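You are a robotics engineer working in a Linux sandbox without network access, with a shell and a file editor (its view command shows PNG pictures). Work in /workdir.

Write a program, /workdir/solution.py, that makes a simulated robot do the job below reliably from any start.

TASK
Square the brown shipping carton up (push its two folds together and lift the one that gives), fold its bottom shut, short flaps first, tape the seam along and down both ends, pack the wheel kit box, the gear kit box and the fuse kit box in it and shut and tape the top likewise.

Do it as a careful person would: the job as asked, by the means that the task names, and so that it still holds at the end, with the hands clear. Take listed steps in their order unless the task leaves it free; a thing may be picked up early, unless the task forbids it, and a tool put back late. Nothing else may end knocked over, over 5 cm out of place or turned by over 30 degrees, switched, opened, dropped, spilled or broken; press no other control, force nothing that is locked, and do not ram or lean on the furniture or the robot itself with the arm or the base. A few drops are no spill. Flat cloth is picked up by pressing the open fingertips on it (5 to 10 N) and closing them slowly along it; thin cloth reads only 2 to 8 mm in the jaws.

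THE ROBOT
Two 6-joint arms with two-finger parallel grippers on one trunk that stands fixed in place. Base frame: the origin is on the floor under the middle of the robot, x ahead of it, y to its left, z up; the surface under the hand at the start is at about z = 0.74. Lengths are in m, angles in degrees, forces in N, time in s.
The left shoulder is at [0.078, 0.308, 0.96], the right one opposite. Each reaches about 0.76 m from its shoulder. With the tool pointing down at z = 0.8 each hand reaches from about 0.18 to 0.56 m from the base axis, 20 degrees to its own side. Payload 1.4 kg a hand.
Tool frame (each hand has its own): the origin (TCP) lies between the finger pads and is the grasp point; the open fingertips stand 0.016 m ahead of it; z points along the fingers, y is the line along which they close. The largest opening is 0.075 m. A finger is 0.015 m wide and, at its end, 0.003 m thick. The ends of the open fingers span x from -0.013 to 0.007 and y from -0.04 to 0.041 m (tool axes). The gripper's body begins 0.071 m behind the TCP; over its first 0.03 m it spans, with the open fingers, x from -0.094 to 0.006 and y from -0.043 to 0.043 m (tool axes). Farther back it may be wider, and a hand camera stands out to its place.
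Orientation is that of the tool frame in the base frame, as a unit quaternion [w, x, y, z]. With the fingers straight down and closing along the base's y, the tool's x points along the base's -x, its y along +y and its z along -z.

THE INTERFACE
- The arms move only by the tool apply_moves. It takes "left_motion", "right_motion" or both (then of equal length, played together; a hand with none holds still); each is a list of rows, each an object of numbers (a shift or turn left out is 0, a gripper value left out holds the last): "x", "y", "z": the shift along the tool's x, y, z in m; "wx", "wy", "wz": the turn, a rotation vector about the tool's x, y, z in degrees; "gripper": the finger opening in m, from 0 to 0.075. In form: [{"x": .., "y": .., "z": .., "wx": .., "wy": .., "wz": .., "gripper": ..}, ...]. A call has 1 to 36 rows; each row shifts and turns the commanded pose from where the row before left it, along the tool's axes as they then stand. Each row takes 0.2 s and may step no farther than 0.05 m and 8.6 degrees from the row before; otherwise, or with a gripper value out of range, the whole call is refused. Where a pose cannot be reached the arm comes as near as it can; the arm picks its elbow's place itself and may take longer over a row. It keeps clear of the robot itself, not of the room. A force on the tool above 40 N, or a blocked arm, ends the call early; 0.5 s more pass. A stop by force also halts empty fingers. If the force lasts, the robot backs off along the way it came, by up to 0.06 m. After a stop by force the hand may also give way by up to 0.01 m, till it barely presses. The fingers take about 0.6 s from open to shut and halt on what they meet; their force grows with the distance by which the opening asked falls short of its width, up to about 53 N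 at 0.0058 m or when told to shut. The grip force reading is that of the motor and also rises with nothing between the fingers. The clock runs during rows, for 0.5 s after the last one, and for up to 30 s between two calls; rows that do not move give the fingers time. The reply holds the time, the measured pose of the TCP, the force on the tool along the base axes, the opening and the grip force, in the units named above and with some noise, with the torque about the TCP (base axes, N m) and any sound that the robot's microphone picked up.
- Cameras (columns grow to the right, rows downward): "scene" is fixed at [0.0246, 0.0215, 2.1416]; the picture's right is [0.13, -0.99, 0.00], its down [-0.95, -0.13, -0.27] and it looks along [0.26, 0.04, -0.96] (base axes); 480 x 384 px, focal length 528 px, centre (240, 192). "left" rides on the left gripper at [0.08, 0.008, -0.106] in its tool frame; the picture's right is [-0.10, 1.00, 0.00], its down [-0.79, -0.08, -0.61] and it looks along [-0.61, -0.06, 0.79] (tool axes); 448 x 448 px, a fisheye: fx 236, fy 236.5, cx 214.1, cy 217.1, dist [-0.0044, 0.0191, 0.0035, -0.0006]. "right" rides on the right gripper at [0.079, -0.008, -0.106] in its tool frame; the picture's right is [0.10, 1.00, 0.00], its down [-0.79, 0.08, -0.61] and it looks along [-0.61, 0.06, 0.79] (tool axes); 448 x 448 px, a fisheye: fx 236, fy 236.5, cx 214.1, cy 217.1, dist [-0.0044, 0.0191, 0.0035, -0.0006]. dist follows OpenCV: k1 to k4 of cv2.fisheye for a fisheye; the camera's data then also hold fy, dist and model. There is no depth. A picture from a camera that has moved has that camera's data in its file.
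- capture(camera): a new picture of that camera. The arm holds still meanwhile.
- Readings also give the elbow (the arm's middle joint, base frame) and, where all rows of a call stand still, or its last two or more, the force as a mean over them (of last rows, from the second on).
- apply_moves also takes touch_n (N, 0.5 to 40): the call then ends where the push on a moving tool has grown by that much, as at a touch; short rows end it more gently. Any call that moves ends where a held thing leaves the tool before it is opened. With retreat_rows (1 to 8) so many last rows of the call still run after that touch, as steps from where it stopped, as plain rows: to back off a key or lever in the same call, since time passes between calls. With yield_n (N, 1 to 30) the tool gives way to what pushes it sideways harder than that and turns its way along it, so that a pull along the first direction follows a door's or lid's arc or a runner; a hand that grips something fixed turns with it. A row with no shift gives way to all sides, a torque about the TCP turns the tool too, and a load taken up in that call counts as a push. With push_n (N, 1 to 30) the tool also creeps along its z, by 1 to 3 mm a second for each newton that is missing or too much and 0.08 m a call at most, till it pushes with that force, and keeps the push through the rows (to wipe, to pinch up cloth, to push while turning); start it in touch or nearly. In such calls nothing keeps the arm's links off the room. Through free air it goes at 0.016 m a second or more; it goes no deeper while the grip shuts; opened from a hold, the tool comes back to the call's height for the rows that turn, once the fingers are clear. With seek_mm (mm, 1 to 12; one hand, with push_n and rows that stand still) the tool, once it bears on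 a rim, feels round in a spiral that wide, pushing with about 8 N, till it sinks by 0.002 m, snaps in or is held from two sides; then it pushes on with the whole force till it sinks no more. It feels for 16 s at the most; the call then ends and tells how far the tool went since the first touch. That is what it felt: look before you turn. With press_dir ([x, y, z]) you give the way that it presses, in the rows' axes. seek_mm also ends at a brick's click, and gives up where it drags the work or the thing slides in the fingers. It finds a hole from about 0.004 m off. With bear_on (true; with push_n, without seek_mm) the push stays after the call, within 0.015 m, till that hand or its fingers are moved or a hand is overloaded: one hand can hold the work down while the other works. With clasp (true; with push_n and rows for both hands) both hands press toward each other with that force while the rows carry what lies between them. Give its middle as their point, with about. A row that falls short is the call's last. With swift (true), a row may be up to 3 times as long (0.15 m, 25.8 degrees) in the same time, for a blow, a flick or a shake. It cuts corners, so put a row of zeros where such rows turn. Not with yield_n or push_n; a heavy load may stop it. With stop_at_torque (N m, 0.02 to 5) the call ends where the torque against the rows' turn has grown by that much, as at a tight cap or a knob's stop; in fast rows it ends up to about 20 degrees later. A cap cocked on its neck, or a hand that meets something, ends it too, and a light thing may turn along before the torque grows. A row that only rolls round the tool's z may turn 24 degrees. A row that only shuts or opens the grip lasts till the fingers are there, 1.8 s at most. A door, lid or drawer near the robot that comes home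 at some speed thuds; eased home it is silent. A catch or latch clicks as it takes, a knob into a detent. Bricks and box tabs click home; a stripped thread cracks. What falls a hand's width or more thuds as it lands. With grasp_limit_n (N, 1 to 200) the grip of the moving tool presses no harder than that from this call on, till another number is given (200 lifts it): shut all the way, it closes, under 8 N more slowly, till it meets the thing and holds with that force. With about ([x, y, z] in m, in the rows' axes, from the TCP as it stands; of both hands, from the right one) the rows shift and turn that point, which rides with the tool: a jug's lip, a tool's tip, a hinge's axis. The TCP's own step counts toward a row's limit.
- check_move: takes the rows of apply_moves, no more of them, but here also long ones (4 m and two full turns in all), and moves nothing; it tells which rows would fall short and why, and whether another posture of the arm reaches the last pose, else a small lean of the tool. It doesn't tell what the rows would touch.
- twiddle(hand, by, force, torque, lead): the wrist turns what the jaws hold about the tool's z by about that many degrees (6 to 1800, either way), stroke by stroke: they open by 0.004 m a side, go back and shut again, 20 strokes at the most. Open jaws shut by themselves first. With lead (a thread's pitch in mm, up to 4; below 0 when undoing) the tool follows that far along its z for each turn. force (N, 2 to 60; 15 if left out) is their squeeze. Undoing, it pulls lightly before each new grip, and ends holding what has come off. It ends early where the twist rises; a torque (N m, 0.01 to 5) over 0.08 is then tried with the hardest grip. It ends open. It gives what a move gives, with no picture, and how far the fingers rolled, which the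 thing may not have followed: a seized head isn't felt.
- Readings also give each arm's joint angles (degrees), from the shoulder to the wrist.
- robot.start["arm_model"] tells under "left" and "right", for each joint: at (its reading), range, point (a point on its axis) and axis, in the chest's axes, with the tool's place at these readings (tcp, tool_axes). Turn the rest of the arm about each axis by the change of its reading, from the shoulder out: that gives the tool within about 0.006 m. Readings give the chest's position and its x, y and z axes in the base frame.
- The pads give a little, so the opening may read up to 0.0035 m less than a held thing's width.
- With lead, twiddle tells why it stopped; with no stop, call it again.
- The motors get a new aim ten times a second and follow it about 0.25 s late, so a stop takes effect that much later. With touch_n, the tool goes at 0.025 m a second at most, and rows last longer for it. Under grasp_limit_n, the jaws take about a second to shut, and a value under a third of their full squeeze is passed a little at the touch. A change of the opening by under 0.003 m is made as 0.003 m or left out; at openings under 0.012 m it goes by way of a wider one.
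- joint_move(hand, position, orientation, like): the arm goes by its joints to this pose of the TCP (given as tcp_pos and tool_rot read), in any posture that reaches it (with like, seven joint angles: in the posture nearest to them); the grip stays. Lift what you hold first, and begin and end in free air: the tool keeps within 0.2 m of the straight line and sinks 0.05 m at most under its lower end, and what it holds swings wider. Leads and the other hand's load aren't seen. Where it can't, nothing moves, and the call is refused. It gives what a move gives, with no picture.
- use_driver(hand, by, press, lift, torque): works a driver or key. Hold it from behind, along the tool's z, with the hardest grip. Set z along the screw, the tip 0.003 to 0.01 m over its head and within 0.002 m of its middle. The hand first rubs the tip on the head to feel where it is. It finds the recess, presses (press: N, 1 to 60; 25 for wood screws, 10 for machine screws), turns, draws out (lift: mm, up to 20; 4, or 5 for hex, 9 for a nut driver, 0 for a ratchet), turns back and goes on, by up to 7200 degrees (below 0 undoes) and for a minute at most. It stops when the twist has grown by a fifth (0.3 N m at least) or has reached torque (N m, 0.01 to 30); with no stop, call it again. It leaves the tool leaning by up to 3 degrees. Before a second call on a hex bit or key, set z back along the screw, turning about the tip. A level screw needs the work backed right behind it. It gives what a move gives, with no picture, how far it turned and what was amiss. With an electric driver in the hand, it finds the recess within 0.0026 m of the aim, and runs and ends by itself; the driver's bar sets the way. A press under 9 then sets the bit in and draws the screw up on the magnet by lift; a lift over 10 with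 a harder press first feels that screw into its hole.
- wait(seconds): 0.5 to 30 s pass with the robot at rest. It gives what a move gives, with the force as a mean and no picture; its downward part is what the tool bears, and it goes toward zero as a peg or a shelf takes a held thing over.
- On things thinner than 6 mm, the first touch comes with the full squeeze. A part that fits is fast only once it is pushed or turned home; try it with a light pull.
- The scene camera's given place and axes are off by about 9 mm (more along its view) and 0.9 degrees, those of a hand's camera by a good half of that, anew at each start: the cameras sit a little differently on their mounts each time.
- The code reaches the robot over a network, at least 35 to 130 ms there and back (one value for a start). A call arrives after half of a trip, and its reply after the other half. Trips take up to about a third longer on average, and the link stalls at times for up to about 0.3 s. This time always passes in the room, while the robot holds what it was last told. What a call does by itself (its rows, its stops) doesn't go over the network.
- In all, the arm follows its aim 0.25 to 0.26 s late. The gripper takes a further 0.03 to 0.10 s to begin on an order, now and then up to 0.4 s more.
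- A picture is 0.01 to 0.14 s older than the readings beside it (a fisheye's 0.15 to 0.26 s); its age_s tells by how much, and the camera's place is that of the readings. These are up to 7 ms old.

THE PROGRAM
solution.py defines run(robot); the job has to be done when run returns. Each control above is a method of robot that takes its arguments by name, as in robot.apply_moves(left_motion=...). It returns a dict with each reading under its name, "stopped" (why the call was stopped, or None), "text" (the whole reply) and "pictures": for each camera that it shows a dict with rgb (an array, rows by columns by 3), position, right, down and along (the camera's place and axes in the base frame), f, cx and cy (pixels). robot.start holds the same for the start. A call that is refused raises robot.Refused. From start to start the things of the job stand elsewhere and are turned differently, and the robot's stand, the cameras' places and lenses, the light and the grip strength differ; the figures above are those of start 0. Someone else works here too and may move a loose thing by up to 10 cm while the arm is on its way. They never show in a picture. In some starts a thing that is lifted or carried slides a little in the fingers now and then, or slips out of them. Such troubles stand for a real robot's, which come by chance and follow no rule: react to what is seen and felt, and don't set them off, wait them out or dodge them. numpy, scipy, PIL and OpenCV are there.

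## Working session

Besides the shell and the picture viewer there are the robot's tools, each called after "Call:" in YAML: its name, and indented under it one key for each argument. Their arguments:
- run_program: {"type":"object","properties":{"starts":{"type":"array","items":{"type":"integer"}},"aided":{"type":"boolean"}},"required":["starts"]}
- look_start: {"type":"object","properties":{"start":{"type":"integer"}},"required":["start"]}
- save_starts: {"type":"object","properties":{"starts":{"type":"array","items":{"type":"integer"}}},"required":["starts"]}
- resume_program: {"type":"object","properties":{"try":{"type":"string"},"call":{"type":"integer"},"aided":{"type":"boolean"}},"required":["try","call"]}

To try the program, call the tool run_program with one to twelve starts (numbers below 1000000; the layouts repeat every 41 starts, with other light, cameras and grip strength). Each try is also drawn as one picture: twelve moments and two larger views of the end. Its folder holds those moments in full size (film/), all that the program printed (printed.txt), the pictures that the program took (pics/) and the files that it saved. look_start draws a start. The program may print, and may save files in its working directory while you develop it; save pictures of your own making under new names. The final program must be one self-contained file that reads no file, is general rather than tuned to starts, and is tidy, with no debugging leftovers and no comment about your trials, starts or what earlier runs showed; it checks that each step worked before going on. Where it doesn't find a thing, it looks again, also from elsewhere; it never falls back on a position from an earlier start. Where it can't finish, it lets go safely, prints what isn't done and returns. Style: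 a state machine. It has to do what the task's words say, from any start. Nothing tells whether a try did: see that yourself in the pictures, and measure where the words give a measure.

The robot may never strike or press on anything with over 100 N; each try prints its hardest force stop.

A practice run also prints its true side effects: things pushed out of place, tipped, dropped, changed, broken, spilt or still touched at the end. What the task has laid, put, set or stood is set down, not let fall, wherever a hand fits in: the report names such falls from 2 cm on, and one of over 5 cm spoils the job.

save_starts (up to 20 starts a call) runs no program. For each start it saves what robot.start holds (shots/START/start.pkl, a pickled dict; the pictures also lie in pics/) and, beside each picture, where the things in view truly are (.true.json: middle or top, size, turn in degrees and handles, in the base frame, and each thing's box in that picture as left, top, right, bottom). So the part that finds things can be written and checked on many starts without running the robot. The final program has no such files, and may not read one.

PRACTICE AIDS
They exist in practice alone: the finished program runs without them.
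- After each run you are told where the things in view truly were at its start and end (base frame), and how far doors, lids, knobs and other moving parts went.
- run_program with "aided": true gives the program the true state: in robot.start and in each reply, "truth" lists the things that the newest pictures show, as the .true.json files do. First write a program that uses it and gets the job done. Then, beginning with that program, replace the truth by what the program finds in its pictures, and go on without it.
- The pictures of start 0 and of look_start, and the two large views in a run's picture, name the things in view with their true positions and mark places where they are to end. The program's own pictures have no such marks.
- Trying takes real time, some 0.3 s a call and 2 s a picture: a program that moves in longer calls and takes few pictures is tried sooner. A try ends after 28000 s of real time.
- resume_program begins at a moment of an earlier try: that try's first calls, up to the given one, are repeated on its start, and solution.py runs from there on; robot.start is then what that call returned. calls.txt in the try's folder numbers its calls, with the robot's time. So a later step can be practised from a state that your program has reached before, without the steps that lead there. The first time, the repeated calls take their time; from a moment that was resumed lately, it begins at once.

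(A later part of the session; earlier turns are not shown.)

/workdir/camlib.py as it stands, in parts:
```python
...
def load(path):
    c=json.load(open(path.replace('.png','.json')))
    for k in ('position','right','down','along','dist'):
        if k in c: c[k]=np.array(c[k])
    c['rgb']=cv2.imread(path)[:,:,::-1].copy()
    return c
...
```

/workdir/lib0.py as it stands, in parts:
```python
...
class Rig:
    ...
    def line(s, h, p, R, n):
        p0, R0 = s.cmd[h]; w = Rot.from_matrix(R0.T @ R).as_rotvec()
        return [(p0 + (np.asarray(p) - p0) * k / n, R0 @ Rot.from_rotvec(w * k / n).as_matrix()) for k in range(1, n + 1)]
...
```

Call:
run_program:
  starts: [32,7,16,25]
  aided: true

```text
start 32: the program ran to its end; ended at 115 s after 50 calls; force stops 0; side effects: none; picture: runs/032_start32/film.png
truly, at the start (base frame, m): brown shipping carton middle [0.425, -0.16, 0.742], turned -90.0 degrees; wheel kit box middle [0.425, 0.185, 0.765], turned -90.0 degrees; brown shipping carton inside top [0.38, -0.16, 0.818], turned -90.0 degrees; gear kit box middle [0.517, 0.185, 0.768], turned -90.0 degrees; fuse kit box middle [0.337, 0.185, 0.762], turned -90.0 degrees; oak board middle [0.35, 0.44, 0.865], turned -90.0 degrees; battery lead middle [0.444, 0.623, 0.854], turned -90.0 degrees; brown shipping carton back wall middle [0.425, -0.31, 0.751], turned to 178.0 degrees (shut 90.0, open 0.0); battery lead middle [0.48, 0.623, 0.854], turned -90.0 degrees; brown shipping carton back bottom flap middle [0.336, -0.31, 0.751], turned to 0.0 degrees (shut 90.0, open 0.0); sanding block middle [0.51, 0.4, 0.865], turned -90.0 degrees; brown shipping carton back top flap middle [0.514, -0.31, 0.751], turned to 0.0 degrees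 (shut 90.0, open 0.0); brown shipping carton front bottom flap middle [0.336, -0.16, 0.742], turned to 0.0 degrees (shut 90.0, open 0.0); brown shipping carton left wall middle [0.425, -0.125, 0.748], turned to 2.0 degrees (shut 90.0, open 0.0); brown shipping carton left bottom flap middle [0.34, -0.125, 0.748], turned to 0.0 degrees (shut 90.0, open 0.0); brown shipping carton front top flap middle [0.514, -0.16, 0.742], turned to 0.0 degrees (shut 90.0, open 0.0)
truly, at the end (base frame, m): brown shipping carton middle [0.425, -0.16, 0.742], turned -90.0 degrees; wheel kit box middle [0.425, 0.185, 0.765], turned -90.0 degrees; brown shipping carton inside top [0.38, -0.16, 0.818], turned -90.0 degrees; gear kit box middle [0.517, 0.185, 0.768], turned -90.0 degrees; fuse kit box middle [0.337, 0.185, 0.762], turned -90.0 degrees; red tape gun middle [0.43, -0.52, 0.769], turned 10.0 degrees; brown shipping carton back wall middle [0.425, -0.31, 0.751], turned to 178.0 degrees (shut 90.0, open 0.0); brown shipping carton back bottom flap middle [0.336, -0.31, 0.751], turned to 0.0 degrees (shut 90.0, open 0.0); brown shipping carton back top flap middle [0.514, -0.31, 0.751], turned to 0.0 degrees (shut 90.0, open 0.0); order board middle [0.425, 0.185, 0.744], turned -90.0 degrees; carton leaflet middle [0.71, 0.03, 0.873], turned -90.0 degrees; sanding block middle [0.51, 0.4, 0.865], turned -90.0 degrees; brown shipping carton front bottom flap middle [0.336, -0.16, 0.742], turned to 0.0 degrees (shut 90.0, open 0.0); brown shipping carton front top flap middle [0.514, -0.16, 0.742], turned to 0.0 degrees (shut 90.0, open 0.0); brown shipping carton left wall middle [0.425, -0.125, 0.748], turned to 2.0 degrees (shut 90.0, open 0.0); brown shipping carton left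 top flap middle [0.51, -0.125, 0.748], turned to 0.0 degrees (shut 90.0, open 0.0)
truly, parts that move: brown shipping carton back wall turns from 90 (shut) to 0 (open) degrees: 178 at the start, 178 to 178 on the way, 178 at the end; brown shipping carton back bottom flap turns from 90 (shut) to 0 (open) degrees: 0 at the start, 0 to 0 on the way, 0 at the end; brown shipping carton back top flap turns from 90 (shut) to 0 (open) degrees: 0 at the start, 0 to 0 on the way, 0 at the end; brown shipping carton front bottom flap turns from 90 (shut) to 0 (open) degrees: 0 at the start, 0 to 0 on the way, 0 at the end; brown shipping carton left wall turns from 90 (shut) to 0 (open) degrees: 2 at the start, 2 to 2 on the way, 2 at the end; brown shipping carton left bottom flap turns from 90 (shut) to 0 (open) degrees: 0 at the start, 0 to 0 on the way, 0 at the end; brown shipping carton front top flap turns from 90 (shut) to 0 (open) degrees: 0 at the start, 0 to 0 on the way, 0 at the end; brown shipping carton left top flap turns from 90 (shut) to 0 (open) degrees: 0 at the start, 0 to 0 on the way, 0 at the end

start 7: the program ran to its end; ended at 115 s after 50 calls; force stops 0; side effects: none; picture: runs/032_start7/film.png
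truly, at the start (base frame, m): brown shipping carton middle [0.381, -0.137, 0.742], turned -95.0 degrees; wheel kit box middle [0.425, 0.235, 0.765], turned -90.0 degrees; brown shipping carton inside top [0.336, -0.133, 0.818], turned -95.0 degrees; gear kit box middle [0.517, 0.235, 0.768], turned -90.0 degrees; fuse kit box middle [0.337, 0.235, 0.762], turned -90.0 degrees; brown shipping carton left bottom flap middle [0.299, -0.094, 0.748], turned to 0.0 degrees (shut 90.0, open 0.0); brown shipping carton front bottom flap middle [0.292, -0.129, 0.742], turned to 0.0 degrees (shut 90.0, open 0.0); brown shipping carton left wall middle [0.384, -0.102, 0.748], turned to 2.0 degrees (shut 90.0, open 0.0); brown shipping carton back bottom flap middle [0.279, -0.278, 0.751], turned to 0.0 degrees (shut 90.0, open 0.0); brown shipping carton left top flap middle [0.468, -0.11, 0.748], turned to 0.0 degrees (shut 90.0, open 0.0); brown shipping carton front top flap middle [0.469, -0.145, 0.742], turned to 0.0 degrees (shut 90.0, open 0.0); order board middle [0.425, 0.235, 0.744], turned -90.0 degrees; brown shipping carton back wall middle [0.367, -0.286, 0.751], turned to 178.0 degrees (shut 90.0, open 0.0); brown shipping carton back top flap middle [0.456, -0.294, 0.751], turned to 0.0 degrees (shut 90.0, open 0.0); oak board middle [0.35, 0.49, 0.865], turned -90.0 degrees; sanding block middle [0.51, 0.45, 0.865], turned -90.0 degrees
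truly, at the end (base frame, m): brown shipping carton middle [0.381, -0.137, 0.742], turned -95.0 degrees; wheel kit box middle [0.425, 0.235, 0.765], turned -90.0 degrees; brown shipping carton inside top [0.336, -0.133, 0.818], turned -95.0 degrees; gear kit box middle [0.517, 0.235, 0.768], turned -90.0 degrees; fuse kit box middle [0.337, 0.235, 0.762], turned -90.0 degrees; red tape gun middle [0.442, -0.481, 0.769], turned 1.0 degrees; brown shipping carton right wall middle [0.364, -0.321, 0.744], turned to 2.0 degrees (shut 90.0, open 0.0); brown shipping carton right top flap middle [0.448, -0.329, 0.744], turned to -0.0 degrees (shut 90.0, open 0.0); brown shipping carton back wall middle [0.367, -0.286, 0.751], turned to 178.0 degrees (shut 90.0, open 0.0); brown shipping carton back top flap middle [0.456, -0.294, 0.751], turned to 0.0 degrees (shut 90.0, open 0.0); brown shipping carton back bottom flap middle [0.279, -0.278, 0.751], turned to 0.0 degrees (shut 90.0, open 0.0); order board middle [0.425, 0.235, 0.744], turned -90.0 degrees; carton leaflet middle [0.711, 0.1, 0.873], turned -89.0 degrees; brown shipping carton left top flap middle [0.468, -0.11, 0.748], turned to 0.0 degrees (shut 90.0, open 0.0); brown shipping carton left wall middle [0.384, -0.102, 0.748], turned to 2.0 degrees (shut 90.0, open 0.0); sanding block middle [0.51, 0.45, 0.865], turned -90.0 degrees
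truly, parts that move: brown shipping carton left bottom flap turns from 90 (shut) to 0 (open) degrees: 0 at the start, 0 to 0 on the way, 0 at the end; brown shipping carton front bottom flap turns from 90 (shut) to 0 (open) degrees: 0 at the start, 0 to 0 on the way, 0 at the end; brown shipping carton left wall turns from 90 (shut) to 0 (open) degrees: 2 at the start, 2 to 2 on the way, 2 at the end; brown shipping carton back bottom flap turns from 90 (shut) to 0 (open) degrees: 0 at the start, 0 to 0 on the way, 0 at the end; brown shipping carton left top flap turns from 90 (shut) to 0 (open) degrees: 0 at the start, 0 to 0 on the way, 0 at the end; brown shipping carton front top flap turns from 90 (shut) to 0 (open) degrees: 0 at the start, 0 to 0 on the way, 0 at the end; brown shipping carton back wall turns from 90 (shut) to 0 (open) degrees: 178 at the start, 178 to 178 on the way, 178 at the end; brown shipping carton back top flap turns from 90 (shut) to 0 (open) degrees: 0 at the start, 0 to 0 on the way, 0 at the end

start 16: the program ran to its end; ended at 112 s after 50 calls; force stops 0; side effects: none; picture: runs/032_start16/film.png
truly, at the start (base frame, m): brown shipping carton middle [0.396, -0.136, 0.742], turned -106.0 degrees; wheel kit box middle [0.425, 0.235, 0.765], turned -90.0 degrees; brown shipping carton inside top [0.353, -0.124, 0.818], turned -106.0 degrees; gear kit box middle [0.517, 0.235, 0.768], turned -90.0 degrees; fuse kit box middle [0.337, 0.235, 0.762], turned -90.0 degrees; brown shipping carton left bottom flap middle [0.324, -0.079, 0.748], turned to 0.0 degrees (shut 90.0, open 0.0); brown shipping carton front bottom flap middle [0.31, -0.111, 0.742], turned to 0.0 degrees (shut 90.0, open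 0.0); brown shipping carton left wall middle [0.405, -0.103, 0.748], turned to 2.0 degrees (shut 90.0, open 0.0); order board middle [0.425, 0.235, 0.744], turned -90.0 degrees; brown shipping carton back bottom flap middle [0.268, -0.255, 0.751], turned to 0.0 degrees (shut 90.0, open 0.0); brown shipping carton back wall middle [0.353, -0.28, 0.751], turned to 178.0 degrees (shut 90.0, open 0.0); brown shipping carton left top flap middle [0.487, -0.127, 0.748], turned to 0.0 degrees (shut 90.0, open 0.0); brown shipping carton front top flap middle [0.481, -0.161, 0.742], turned to 0.0 degrees (shut 90.0, open 0.0); brown shipping carton back top flap middle [0.439, -0.305, 0.751], turned to 0.0 degrees (shut 90.0, open 0.0); oak board middle [0.35, 0.49, 0.865], turned -90.0 degrees; sanding block middle [0.51, 0.45, 0.865], turned -90.0 degrees
truly, at the end (base frame, m): brown shipping carton middle [0.396, -0.136, 0.742], turned -106.0 degrees; wheel kit box middle [0.425, 0.235, 0.765], turned -90.0 degrees; brown shipping carton inside top [0.353, -0.124, 0.818], turned -106.0 degrees; gear kit box middle [0.517, 0.235, 0.768], turned -90.0 degrees; fuse kit box middle [0.337, 0.235, 0.762], turned -90.0 degrees; red tape gun middle [0.487, -0.512, 0.769], turned 11.0 degrees; brown shipping carton right top flap middle [0.425, -0.338, 0.744], turned to -0.0 degrees (shut 90.0, open 0.0); brown shipping carton back top flap middle [0.439, -0.305, 0.751], turned to 0.0 degrees (shut 90.0, open 0.0); brown shipping carton back wall middle [0.353, -0.28, 0.751], turned to 178.0 degrees (shut 90.0, open 0.0); order board middle [0.425, 0.235, 0.744], turned -90.0 degrees; carton leaflet middle [0.69, 0.093, 0.873], turned -87.0 degrees; brown shipping carton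 back bottom flap middle [0.268, -0.255, 0.751], turned to 0.0 degrees (shut 90.0, open 0.0); brown shipping carton left wall middle [0.405, -0.103, 0.748], turned to 2.0 degrees (shut 90.0, open 0.0); brown shipping carton left bottom flap middle [0.324, -0.079, 0.748], turned to 0.0 degrees (shut 90.0, open 0.0); sanding block middle [0.51, 0.45, 0.865], turned -90.0 degrees; brown shipping carton left top flap middle [0.487, -0.127, 0.748], turned to 0.0 degrees (shut 90.0, open 0.0)
truly, parts that move: brown shipping carton left bottom flap turns from 90 (shut) to 0 (open) degrees: 0 at the start, 0 to 0 on the way, 0 at the end; brown shipping carton front bottom flap turns from 90 (shut) to 0 (open) degrees: 0 at the start, 0 to 0 on the way, 0 at the end; brown shipping carton left wall turns from 90 (shut) to 0 (open) degrees: 2 at the start, 2 to 2 on the way, 2 at the end; brown shipping carton back bottom flap turns from 90 (shut) to 0 (open) degrees: 0 at the start, 0 to 0 on the way, 0 at the end; brown shipping carton back wall turns from 90 (shut) to 0 (open) degrees: 178 at the start, 178 to 178 on the way, 178 at the end; brown shipping carton left top flap turns from 90 (shut) to 0 (open) degrees: 0 at the start, 0 to 0 on the way, 0 at the end; brown shipping carton front top flap turns from 90 (shut) to 0 (open) degrees: 0 at the start, 0 to 0 on the way, 0 at the end; brown shipping carton back top flap turns from 90 (shut) to 0 (open) degrees: 0 at the start, 0 to 0 on the way, 0 at the end

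start 25: the program ran to its end; ended at 114 s after 50 calls; force stops 0; side effects: none; picture: runs/032_start25/film.png
truly, at the start (base frame, m): brown shipping carton middle [0.421, -0.17, 0.742], turned -84.0 degrees; wheel kit box middle [0.475, 0.185, 0.765], turned -90.0 degrees; brown shipping carton inside top [0.377, -0.175, 0.818], turned -84.0 degrees; gear kit box middle [0.567, 0.185, 0.768], turned -90.0 degrees; fuse kit box middle [0.387, 0.185, 0.762], turned -90.0 degrees; oak board middle [0.4, 0.44, 0.865], turned -90.0 degrees; brown shipping carton left bottom flap middle [0.333, -0.144, 0.748], turned to 0.0 degrees (shut 90.0, open 0.0); brown shipping carton front bottom flap middle [0.333, -0.179, 0.742], turned to 0.0 degrees (shut 90.0, open 0.0); battery lead middle [0.494, 0.623, 0.854], turned -90.0 degrees; brown shipping carton left wall middle [0.418, -0.135, 0.748], turned to 2.0 degrees (shut 90.0, open 0.0); battery lead middle [0.53, 0.623, 0.854], turned -90.0 degrees; brown shipping carton back bottom flap middle [0.348, -0.328, 0.751], turned to 0.0 degrees (shut 90.0, open 0.0); sanding block middle [0.56, 0.4, 0.865], turned -90.0 degrees; brown shipping carton back wall middle [0.437, -0.319, 0.751], turned to 178.0 degrees (shut 90.0, open 0.0); brown shipping carton left top flap middle [0.502, -0.127, 0.748], turned to 0.0 degrees (shut 90.0, open 0.0); brown shipping carton front top flap middle [0.51, -0.161, 0.742], turned to 0.0 degrees (shut 90.0, open 0.0)
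truly, at the end (base frame, m): brown shipping carton middle [0.421, -0.17, 0.742], turned -84.0 degrees; wheel kit box middle [0.475, 0.185, 0.765], turned -90.0 degrees; brown shipping carton inside top [0.377, -0.175, 0.818], turned -84.0 degrees; gear kit box middle [0.567, 0.185, 0.768], turned -90.0 degrees; fuse kit box middle [0.387, 0.185, 0.762], turned -90.0 degrees; brown shipping carton back bottom flap middle [0.348, -0.328, 0.751], turned to 0.0 degrees (shut 90.0, open 0.0); brown shipping carton back wall middle [0.437, -0.319, 0.751], turned to 178.0 degrees (shut 90.0, open 0.0); red tape gun middle [0.548, -0.513, 0.769], turned 20.0 degrees; brown shipping carton back top flap middle [0.525, -0.31, 0.751], turned to 0.0 degrees (shut 90.0, open 0.0); order board middle [0.475, 0.185, 0.744], turned -90.0 degrees; brown shipping carton front bottom flap middle [0.333, -0.179, 0.742], turned to 0.0 degrees (shut 90.0, open 0.0); sanding block middle [0.56, 0.4, 0.865], turned -90.0 degrees; carton leaflet middle [0.74, 0.04, 0.873], turned -90.0 degrees; oak board middle [0.4, 0.44, 0.865], turned -90.0 degrees; brown shipping carton left bottom flap middle [0.333, -0.144, 0.748], turned to 0.0 degrees (shut 90.0, open 0.0); brown shipping carton front top flap middle [0.51, -0.161, 0.742], turned to 0.0 degrees (shut 90.0, open 0.0)
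truly, parts that move: brown shipping carton left bottom flap turns from 90 (shut) to 0 (open) degrees: 0 at the start, 0 to 0 on the way, 0 at the end; brown shipping carton front bottom flap turns from 90 (shut) to 0 (open) degrees: 0 at the start, 0 to 0 on the way, 0 at the end; brown shipping carton left wall turns from 90 (shut) to 0 (open) degrees: 2 at the start, 2 to 2 on the way, 2 at the end; brown shipping carton back bottom flap turns from 90 (shut) to 0 (open) degrees: 0 at the start, 0 to 0 on the way, 0 at the end; brown shipping carton back wall turns from 90 (shut) to 0 (open) degrees: 178 at the start, 178 to 178 on the way, 178 at the end; brown shipping carton left top flap turns from 90 (shut) to 0 (open) degrees: 0 at the start, 0 to 0 on the way, 0 at the end; brown shipping carton front top flap turns from 90 (shut) to 0 (open) degrees: 0 at the start, 0 to 0 on the way, 0 at the end; brown shipping carton back top flap turns from 90 (shut) to 0 (open) degrees: 0 at the start, 0 to 0 on the way, 0 at the end
```

```bash
cd /workdir; cat > t_cal.py <<'EOF'
from kin import *
import json,glob,sys
for f in sorted(glob.glob('runs/*/cal.json')):
    D=json.load(open(f))
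    for h in ('left','right'):
        d=[x for x in D if x['h']==h]
        q1=np.array([x['q1'] for x in d]); q0=np.array([x['q0'] for x in d]); q=np.array([np.delete(x['q'],2) for x in d])
        e=q-q1; dq=q1-q0; line=[]
        for j in range(6):
            ok=np.abs(dq[:,j])>3
            A=np.c_[np.ones(len(d)),-np.sign(dq[:,j])][ok]; c=np.linalg.lstsq(A,e[ok,j],rcond=None)[0]
            line.append('b%5.2f f%5.2f s%4.2f'%(c[0],c[1],(e[ok,j]-A@c).std()))
        print(f[5:16],h[0],' | '.join(line))
EOF
python t_cal.py
```

```text
032_start16 l b-0.00 f 0.37 s0.11 | b 0.08 f 1.15 s0.29 | b 0.26 f 1.06 s0.28 | b-0.04 f 1.20 s0.25 | b 0.05 f 0.97 s0.18 | b 0.01 f 0.97 s0.18
032_start16 r b 0.07 f 0.46 s0.13 | b-0.12 f 1.03 s0.25 | b 0.44 f 1.12 s0.18 | b-0.15 f 1.10 s0.22 | b 0.13 f 0.88 s0.28 | b-0.04 f 1.02 s0.17
032_start25 l b-0.08 f 0.31 s0.13 | b 0.10 f 1.05 s0.39 | b 0.07 f 1.02 s0.53 | b 0.04 f 1.16 s0.34 | b-0.01 f 0.72 s0.21 | b-0.10 f 0.84 s0.29
032_start25 r b 0.08 f 0.34 s0.15 | b-0.24 f 1.08 s0.24 | b 0.59 f 1.13 s0.29 | b-0.16 f 0.97 s0.30 | b 0.18 f 1.01 s0.24 | b 0.07 f 0.78 s0.18
032_start32 l b 0.04 f 0.43 s0.18 | b 0.16 f 1.03 s0.26 | b 0.07 f 0.99 s0.27 | b 0.05 f 1.13 s0.30 | b 0.05 f 0.85 s0.21 | b 0.06 f 0.92 s0.24
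032_start32 r b-0.04 f 0.35 s0.10 | b-0.08 f 1.04 s0.30 | b 0.37 f 0.96 s0.23 | b-0.00 f 0.97 s0.20 | b 0.11 f 0.85 s0.22 | b 0.01 f 0.85 s0.19
032_start7/ l b 0.01 f 0.43 s0.12 | b 0.07 f 1.00 s0.28 | b 0.15 f 1.10 s0.26 | b 0.15 f 1.25 s0.32 | b 0.01 f 0.99 s0.19 | b-0.09 f 0.80 s0.30
032_start7/ r b 0.04 f 0.43 s0.15 | b-0.08 f 1.03 s0.25 | b 0.27 f 0.96 s0.26 | b-0.05 f 1.13 s0.23 | b-0.02 f 1.06 s0.19 | b-0.03 f 0.90 s0.21
```

```bash
cd /workdir && ls && cat lib0.py
```

```text
build.sh
camlib.py
exp
geo.py
kin.py
last.sh
lg.sh
lib0.py
lib1.py
pics
runs
shots
solution.py
start0
starts.py
t_cal.py
t_camerr.py
t_clasp.py
t_gun.py
t_scan.py
t_stiff.py
t_table.py
tools_view.py
v
vp.sh
import numpy as np, cv2, math
from scipy.spatial.transform import Rotation as Rot

def unit(v):
    v = np.asarray(v, float); return v / np.linalg.norm(v)
def rot(axis, deg):
    return Rot.from_rotvec(unit(axis) * math.radians(deg)).as_matrix()
def quat_mat(q):
    return Rot.from_quat([q[1], q[2], q[3], q[0]]).as_matrix()
def mat_quat(R):
    x, y, z, w = Rot.from_matrix(R).as_quat(); return [float(w), float(x), float(y), float(z)]
def rotvec(R):
    return np.degrees(Rot.from_matrix(R).as_rotvec())
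X, Y, Z = np.eye(3)
DOWN = np.array([[-1., 0, 0], [0, 1, 0], [0, 0, -1]])
def frame(z, x):
    z = unit(z); x = unit(np.asarray(x, float) - z * np.dot(x, z)); return np.column_stack([x, np.cross(z, x), z])
def down(yaw=0, pitch=0, side=0):
    """yaw about z; pitch>0 fingers lean forward (away from camera side); side>0 fingers lean to the left"""
    return rot(Z, yaw) @ rot(Y, -pitch) @ rot(X, side) @ DOWN
def f3(v): return '[' + ' '.join('%.4f' % a for a in v) + ']'
def f1(v): return '[' + ' '.join('%.1f' % a for a in v) + ']'

import json
_LOG = []
def log(*a):
    if not _LOG: _LOG.append(open('log.txt', 'w'))
    print(*a, file=_LOG[0], flush=True)
class Rig:
    def __init__(s, robot):
        s.robot = robot; s.last = robot.start; s.cmd = {}
        for h in ('left', 'right'): s.cmd[h] = s.pose(h)
    def pose(s, h):
        return np.array(s.last[h + '_tcp_pos'], float), quat_mat(s.last[h + '_tool_rot'])
    def force(s, h): return np.array(s.last[h + '_force'], float)
    def rows(s, h, path, grip=None):
        p, R = s.cmd[h]; out = []
        for q, S in path:
            d = R.T @ (q - p); w = rotvec(R.T @ S)
            r = dict(x=float(d[0]), y=float(d[1]), z=float(d[2]), wx=float(w[0]), wy=float(w[1]), wz=float(w[2]))
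            if grip is not None: r['gripper'] = float(grip)
            out.append(r); p, R = q, S
        return out
    def line(s, h, p, R, n):
        p0, R0 = s.cmd[h]; w = Rot.from_matrix(R0.T @ R).as_rotvec()
        return [(p0 + (np.asarray(p) - p0) * k / n, R0 @ Rot.from_rotvec(w * k / n).as_matrix()) for k in range(1, n + 1)]
    def play(s, paths, grips={}, show=True, **kw):
        n = len(next(iter(paths.values())))
        for i in range(0, n, 36):
            args = {h + '_motion': s.rows(h, pa[i:i + 36], grips.get(h)) for h, pa in paths.items()}
            s.last = s.robot.apply_moves(**args, **kw)
            for h, pa in paths.items(): s.cmd[h] = pa[i:i + 36][-1]
            if show: s.show(paths.keys())
            extra = [l for l in s.last['text'].split('\n') if not l.startswith(('time', 'left_', 'right_', 'chest', 'left joints', 'right joints'))]
            if extra: log('   >>', extra)
            if s.last['stopped']:
                for h in paths: s.cmd[h] = s.pose(h)
                return False
        return True
    def go(s, left=None, right=None, step=0.03, turn=6, lg=None, rg=None, nmin=1, **kw):
        T = {h: t for h, t in (('left', left), ('right', right)) if t is not None}
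        T = {h: (np.asarray(t[0], float) if t[0] is not None else s.cmd[h][0], t[1] if t[1] is not None else s.cmd[h][1]) for h, t in T.items()}
        n = nmin
        for h, (p, R) in T.items():
            n = max(n, math.ceil(np.linalg.norm(p - s.cmd[h][0]) / step), math.ceil(np.linalg.norm(rotvec(s.cmd[h][1].T @ R)) / turn))
        return s.play({h: s.line(h, p, R, n) for h, (p, R) in T.items()}, dict(left=lg, right=rg), **kw)
    def grip(s, h, w, **kw):
        s.last = s.robot.apply_moves(**{h + '_motion': [dict(gripper=w)]}, **kw); s.show([h])
    def show(s, hands):
        for h in hands:
            p, R = s.pose(h)
            open('data.jsonl', 'a').write(json.dumps(dict(h=h, t=s.last['time'], cp=s.cmd[h][0].tolist(), cR=s.cmd[h][1].tolist(), q=s.last[h + '_joint angles'], F=s.last[h + '_force'], T=s.last[h + '_ft_torque'])) + '\n')
            log('t%.1f %s p%s e%s er%s F%s T%s g%.4f/%.0f q%s %s' % (s.last['time'], h[0], f3(p), f1((p - s.cmd[h][0]) * 1000), f1(rotvec(R @ s.cmd[h][1].T)), f1(s.force(h)), s.last[h + '_ft_torque'], s.last[h + '_grip_width'], s.last[h + '_grasp_force'], [int(round(a)) for i, a in enumerate(s.last[h + '_joint angles']) if i != 2], s.last['stopped'] or ''))
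    def cap(s, cam):
        r = s.robot.capture(camera=cam); return r
def truth(rep, key='carton'):
    out = []
    for t in rep.get('truth', []):
        if key in t['name']:
            n = t['name'].replace('brown shipping carton', 'C').replace(' flap', '')
            out.append('%s=%.0f' % (n, t['now']) if 'now' in t else '%s %s y%s t%s' % (n, t.get('centre', t.get('top')), t.get('yaw'), t.get('tilt')))
    log('     ', '; '.join(sorted(out)))
```

```bash
cd /workdir && cat kin.py && cat lib1.py && cat build.sh lg.sh vp.sh last.sh
```

```text
from lib0 import *
LIM = np.array([[-148, 148], [-88, 118], [28, 175], [-88, 88], [2, 178], [-118, 118.]])
L1, L2, BEND, L3, L4, OFF = 0.264, 0.25224, 13.76, 0.0738, 0.1667, 0.044
def fk_all(h, q):
    sg = 1 if h == 'right' else -1
    R = rot(Z, sg * q[0]); p0 = np.array([0.06, -0.3 * sg, 0.96]) + R @ (0.02 * X)
    R = R @ rot(Y, q[1]); p1 = p0 + R @ (L1 * Z)
    R = R @ rot(Y, q[2]); p2 = p1 + R @ rot(Y, -BEND) @ (L2 * Z)
    R = R @ rot(Y, q[3]); p3 = p2 + R @ (L3 * Z); R4 = R
    R = R @ rot(X, sg * (q[4] - 90)) @ rot(Z, sg * q[5]); p4 = p3 + R @ np.array([OFF, 0, L4])
    return [p0, p1, p2, p3, p4], R, R4
def fk(h, q):
    P, R, _ = fk_all(h, q); return P[-1], R
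def ik(h, p, R):
    """returns q, margin (deg; negative if out of range)"""
    sg = 1 if h == 'right' else -1
    w = np.asarray(p) - R @ np.array([OFF, 0, L4]) - np.array([0.06, -0.3 * sg, 0.96])
    yaw = math.degrees(math.atan2(w[1], w[0]))
    pit, a, b = Rot.from_matrix(rot(Z, -yaw) @ R).as_euler('YXZ', degrees=True)
    if pit < -30: pit += 360
    u = math.hypot(w[0], w[1]) - 0.02 - L3 * math.sin(math.radians(pit)); v = w[2] - L3 * math.cos(math.radians(pit))
    d = math.hypot(u, v); c = (d * d - L1 * L1 - L2 * L2) / (2 * L1 * L2)
    e = math.acos(max(-1, min(1, c)))
    q2 = math.degrees(math.atan2(u, v) - math.atan2(L2 * math.sin(e), L1 + L2 * math.cos(e)))
    q3 = math.degrees(e) + BEND
    q = np.array([sg * yaw, q2, q3, pit - q2 - q3, 90 + sg * a, sg * b])
    m = min((q - LIM[:, 0]).min(), (LIM[:, 1] - q).min(), (L1 + L2 - d) * 1000)
    return q, m
def jac(h, q):
    sg = 1 if h == 'right' else -1
    P, R, R4 = fk_all(h, q); ay = rot(Z, sg * q[0]) @ Y
    A = [sg * Z, ay, ay, ay, sg * R4[:, 0], sg * R[:, 2]]
    O = [np.array([0.06, -0.3 * sg, 0.96]), P[0], P[1], P[2], P[3], P[3]]
    return np.array([np.r_[np.cross(a, P[4] - o), a] for a, o in zip(A, O)]).T
if __name__ == '__main__':
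    import pickle
    for s in [0, 4, 7, 16]:
        st = pickle.load(open(f'shots/{s}/start.pkl', 'rb'))
        for h in ('left', 'right'):
            q = np.delete(st[h + '_joint angles'], 2); p, R = fk(h, q)
            print(f1((p - st[h + '_tcp_pos']) * 1000), f1(rotvec(R.T @ quat_mat(st[h + '_tool_rot']))), f1(ik(h, st[h + '_tcp_pos'], quat_mat(st[h + '_tool_rot']))[0] - q))
    p, R = fk('right', [-29, 65, 28, 64, 79, -28]); print(p)
    print(ik('right', [0.48, -0.55, 0.88], down(0)))
def find(rep, name):
    for t in rep.get('truth', []):
        if t['name'] == name: return t
def settle(g, h, p, R, n=2, tol=0.0015):
    for _ in range(n):
        q, S = g.pose(h)
        if np.linalg.norm(q - p) < tol and np.linalg.norm(rotvec(R @ S.T)) < 0.8: break
        g.go(**{h: (g.cmd[h][0] + 0.8 * (p - q), Rot.from_rotvec(0.8 * Rot.from_matrix(R @ S.T).as_rotvec()).as_matrix() @ g.cmd[h][1])})
def jgo(g, h, p, R, step=0.04, turn=7, grip=None):
    """joint-space interpolation"""
    q0, _ = ik(h, *g.cmd[h]); q1, m = ik(h, p, R)
    if m < 0: log('!! out of range', h, f1(q1), m)
    n = 1
    while True:
        path = [fk(h, q0 + (q1 - q0) * k / n) for k in range(1, n)] + [(np.asarray(p, float), R)]
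        pp = [g.cmd[h]] + path
        if all(np.linalg.norm(a[0] - b[0]) <= step and np.linalg.norm(rotvec(a[1].T @ b[1])) <= turn for a, b in zip(pp, pp[1:])): break
        n += 1
    return g.play({h: path}, {h: grip})
CAM = {'left': (np.array([0.08, 0.008, -0.106]), np.array([-0.61, -0.06, 0.79])), 'right': (np.array([0.079, -0.008, -0.106]), np.array([-0.61, 0.06, 0.79]))}
def aim(h, target, dist, R, uv=(0, -0.45)):
    """TCP place so that the camera sees target at distance dist, uv radians off its axis"""
    c, a = CAM[h]; dn = np.array([-0.79, 0.0, -0.61]); rt = np.cross(dn, a)
    d = unit(a + math.tan(uv[0]) * rt + math.tan(uv[1]) * dn)
    return np.asarray(target) - R @ (c + d * dist)
def gun_pose(roller, pull, elev, grip=(0.2125, -0.0335, 0.0), pitch=0, flip=False):
    u = rot(Z, pull) @ X; e = math.radians(elev)
    xg = -math.cos(e) * u - math.sin(e) * Z; yg = -math.sin(e) * u + math.cos(e) * Z
    G = np.column_stack([xg, yg, np.cross(xg, yg)])
    return np.asarray(roller, float) - G @ np.array(grip), G @ (down(180, -pitch) if flip else down(0, pitch))
def gun_path(g, h, keys, pull, gp, step=0.01, turn=4, **kw):
    """keys: list of (roller, elev); first is the present one"""
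    path = []
    for (r0, e0), (r1, e1) in zip(keys, keys[1:]):
        n = max(1, math.ceil(np.linalg.norm(r1 - r0) / step), math.ceil(abs(e1 - e0) / turn))
        path += [gun_pose(r0 + (r1 - r0) * k / n, pull, e0 + (e1 - e0) * k / n, *gp) for k in range(1, n + 1)]
    m = min(ik(h, *p)[1] for p in path)
    if m < 0: log('!! margin', m)
    return g.play({h: path}, **kw)
KP = np.array([70, 68, 65, 13, 12, 10.])
def ff(h, p, R, loads):
    """command pose which settles at (p, R) under loads [(point, force on the tool)]"""
    q, m = ik(h, p, R); w = np.zeros(6)
    if m < 0: raise ValueError('reach %s %s %s %.0f' % (h, f3(p), f1(q), m))
    for pt, f in loads: w += np.r_[f, np.cross(pt - p, f)]
    return fk(h, q - np.degrees(jac(h, q).T @ w / KP))
def gun_cmd(h, roller, pull, elev, gp, force, roll=0):
    p, R = gun_pose(roller, pull, elev, *gp)
    u = rot(Z, pull) @ X; S = rot(u, roll); p = roller + S @ (p - roller); R = S @ R
    com, _ = gun_pose(roller, pull, elev, (0.125, -0.05, 0))
    return ff(h, p, R, [(com, np.array([0, 0, -4.3])), (roller, np.asarray(force, float))])
def gun_keys(g, h, keys, pull, gp, step=0.01, turn=4, **kw):
    """keys: list of (roller, elev, force, roll); first is the present one"""
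    path = []
    for a, b in zip(keys, keys[1:]):
        n = max(1, math.ceil(np.linalg.norm(b[0] - a[0]) / step), math.ceil(abs(b[1] - a[1]) / turn), math.ceil(np.linalg.norm(b[2] - a[2]) / 1.5))
        for k in range(1, n + 1):
            r, e, f, ro = [x + (y - x) * k / n for x, y in zip(a, b)]
            path.append(gun_cmd(h, r, pull, e, gp, f, ro))
    m = min(ik(h, *p)[1] for p in path)
    if m < 0: log('!! margin', m)
    return g.play({h: path}, **kw)
def tip_cmd(h, tip, R, force=(0, 0, 0)):
    """command so that the closed fingertips rest at tip with this force ON the tool"""
    p = np.asarray(tip, float) - 0.016 * R[:, 2]
    return ff(h, p, R, [(np.asarray(tip, float), np.asarray(force, float))])
def walls(rep):
    c = find(rep, 'brown shipping carton'); out = []
    if c: out.append('C %s y%s t%s' % (c['centre'], c['yaw'], c['tilt']))
    for t in rep.get('truth', []):
        if 'carton' in t['name'] and 'now' in t:
            w = t['name'].split()[3:]
            out.append('%s%s=%.1f' % (w[0][0].upper() if w[0] != 'back' else 'B', w[1][0], t['now']))
    log('      ', ' '.join(sorted(out)))
def pt_cmd(h, pt, R, local, force=(0, 0, 0)):
    """command so that the tool point `local` rests at pt with this force ON the tool"""
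    pt = np.asarray(pt, float)
    return ff(h, pt - R @ np.asarray(local, float), R, [(pt, np.asarray(force, float))])
def wall(rep):
    for t in rep.get('truth', []):
        if 'carton' in t['name'] and t['name'].endswith('wall'): return 180 - t['now'] if 'back' in t['name'] else t['now']
def clasp(h, c, yaw, pitch, lean, gap=0.0, F=0.0, load=0.0):
    s = 1 if h == 'left' else -1; n = s * (rot(Z, yaw) @ Y)
    return pt_cmd(h, c + (0.115 + gap) * n, down(yaw, pitch, -s * lean), (-0.003, 0, 0.016), F * n - load * Z)
def clasp2(*a, **k):
    return dict(left=clasp('left', *a, **k), right=clasp('right', *a, **k))
def cstate(rep):
    T = {t['name'].replace('brown shipping carton', '').strip(): t for t in rep.get('truth', []) if 'carton' in t['name']}
    log('      ', ' '.join('%s%s' % (k.replace(' wall', ''), T[k]['centre']) for k in ('', 'back wall', 'left wall', 'right wall') if k in T))
def part(rep, name):
    return find(rep, ('brown shipping carton ' + name).strip())
def at(g, h, local):
    p, R = g.pose(h); return p + R @ np.asarray(local, float)
OTHER = dict(left='right', right='left')
def boxframe(rep):
    l, r = part(rep, 'left wall'), part(rep, 'right wall')
    l, r = np.array(l['centre']), np.array(r['centre'])
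    return (l + r) / 2, unit((l - r) * [1, 1, 0])
def az(v): return math.degrees(math.atan2(v[1], v[0]))
SH = dict(left=np.array([0.06, 0.3, 0.96]), right=np.array([0.06, -0.3, 0.96]))
def facing(h, p, n, lean, tilt):
    """fingers lean toward -n, closing along the edge; tilted away from the shoulder along the edge"""
    t = np.cross(Z, n); k = np.dot(unit((p - SH[h]) * [1, 1, 0]), t)
    return rot(n, tilt * k) @ down(az(-n), lean)
class Flap:
    def __init__(s, h, H, n, lean=35, tilt=14):
        s.h, s.H, s.n = h, H, n; s.R = facing(h, H, n, lean, tilt)
    def __call__(s, d, z, F=0.0, Fz=0.0):
        return pt_cmd(s.h, s.H + z * Z + (0.003 - d) * s.n, s.R, (-0.01, 0, 0.016), F * s.n + Fz * Z)
def chain(g, keys, step=0.008, turn=5, grips={}, **kw):
    """keys: list of {hand: pose}; one call through all"""
    hs = list(keys[0]); paths = {h: [] for h in hs}; cur = {h: g.cmd[h] for h in hs}
    for k in keys:
        n = max(max(math.ceil(np.linalg.norm(k[h][0] - cur[h][0]) / step), math.ceil(np.linalg.norm(rotvec(cur[h][1].T @ k[h][1])) / turn), 1) for h in hs)
        for h in hs:
            p0, R0 = cur[h]; w = Rot.from_matrix(R0.T @ k[h][1]).as_rotvec()
            paths[h] += [(p0 + (k[h][0] - p0) * i / n, R0 @ Rot.from_rotvec(w * i / n).as_matrix()) for i in range(1, n + 1)]
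            cur[h] = k[h]
    for h in hs:
        m = min(ik(h, *p)[1] for p in paths[h])
        if m < 0: log('!! margin', h, round(m, 1))
    return g.play(paths, grips, **kw)
def crease(g, A, B, k=1.0, zb=0.0):
    chain(g, [{A.h: A(-0.03, 0.062), B.h: B(-0.03, zb)}], step=0.02)
    K = [(0, 0.062, 1.5, 0), (0.02, 0.062, 4, 0), (0.04, 0.062, 7, 0), (0.05, 0.045, 4.5, 2), (0.06, 0.028, 3, 3), (0.06, 0.008, 1, 4)]
    chain(g, [{A.h: A(d, z, k * F, k * Fz), B.h: B(0, zb, k * F)} for d, z, F, Fz in K], step=0.01)
    walls(g.cap('scene'))
    chain(g, [{A.h: A(0.045, 0.05), B.h: B(0, zb)}, {A.h: A(-0.01, 0.07), B.h: B(-0.02, zb)}], step=0.02)
    r = g.cap('scene'); walls(r); return r

class Side(Flap):
    def __init__(s, h, H, n, along, pitch=45, roll=0):
        s.h, s.H, s.n = h, H, n; s.R = rot(np.cross(Z, n), roll) @ down(az(along), pitch)
    def __call__(s, d, z, F=0.0, Fz=0.0):
        return pt_cmd(s.h, s.H + z * Z + (0.006 - d) * s.n, s.R, (0, 0, 0.016), F * s.n + Fz * Z)
#!/bin/bash
# usage: build.sh exp/file.py
(cat lib0.py; sed -e '/^from lib0/d' -e '/^if __name__/,$d' kin.py; cat lib1.py; cat "$@") > solution.py
python3 -c "import ast;ast.parse(open('solution.py').read())"; date
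#!/bin/bash
cat $(./last.sh)/log.txt | sed 's/ T\[.*\] g[0-9./]* / /; s/ Rw=[-0-9.]*//; s/ Bw=[-0-9.]*//; s/ t90//' | tail -${1:-200}
#!/bin/bash
# vp.sh cam n cols scale [crop]  -> v/a.png of last n pictures of that camera in last run
python3 -c "
from tools_view import *
import glob,subprocess
d='${RUN}' or subprocess.check_output('./last.sh').decode().strip()
p=sorted(glob.glob(d+'/pics/*$1.png'))[-$2:]
grid(p,'v/a.png',$3,$4,${5:-None},[x.split('/')[-1][:-4] for x in p])"
#!/bin/bash
ls -d /workdir/runs/* | sort -V | tail -1
```

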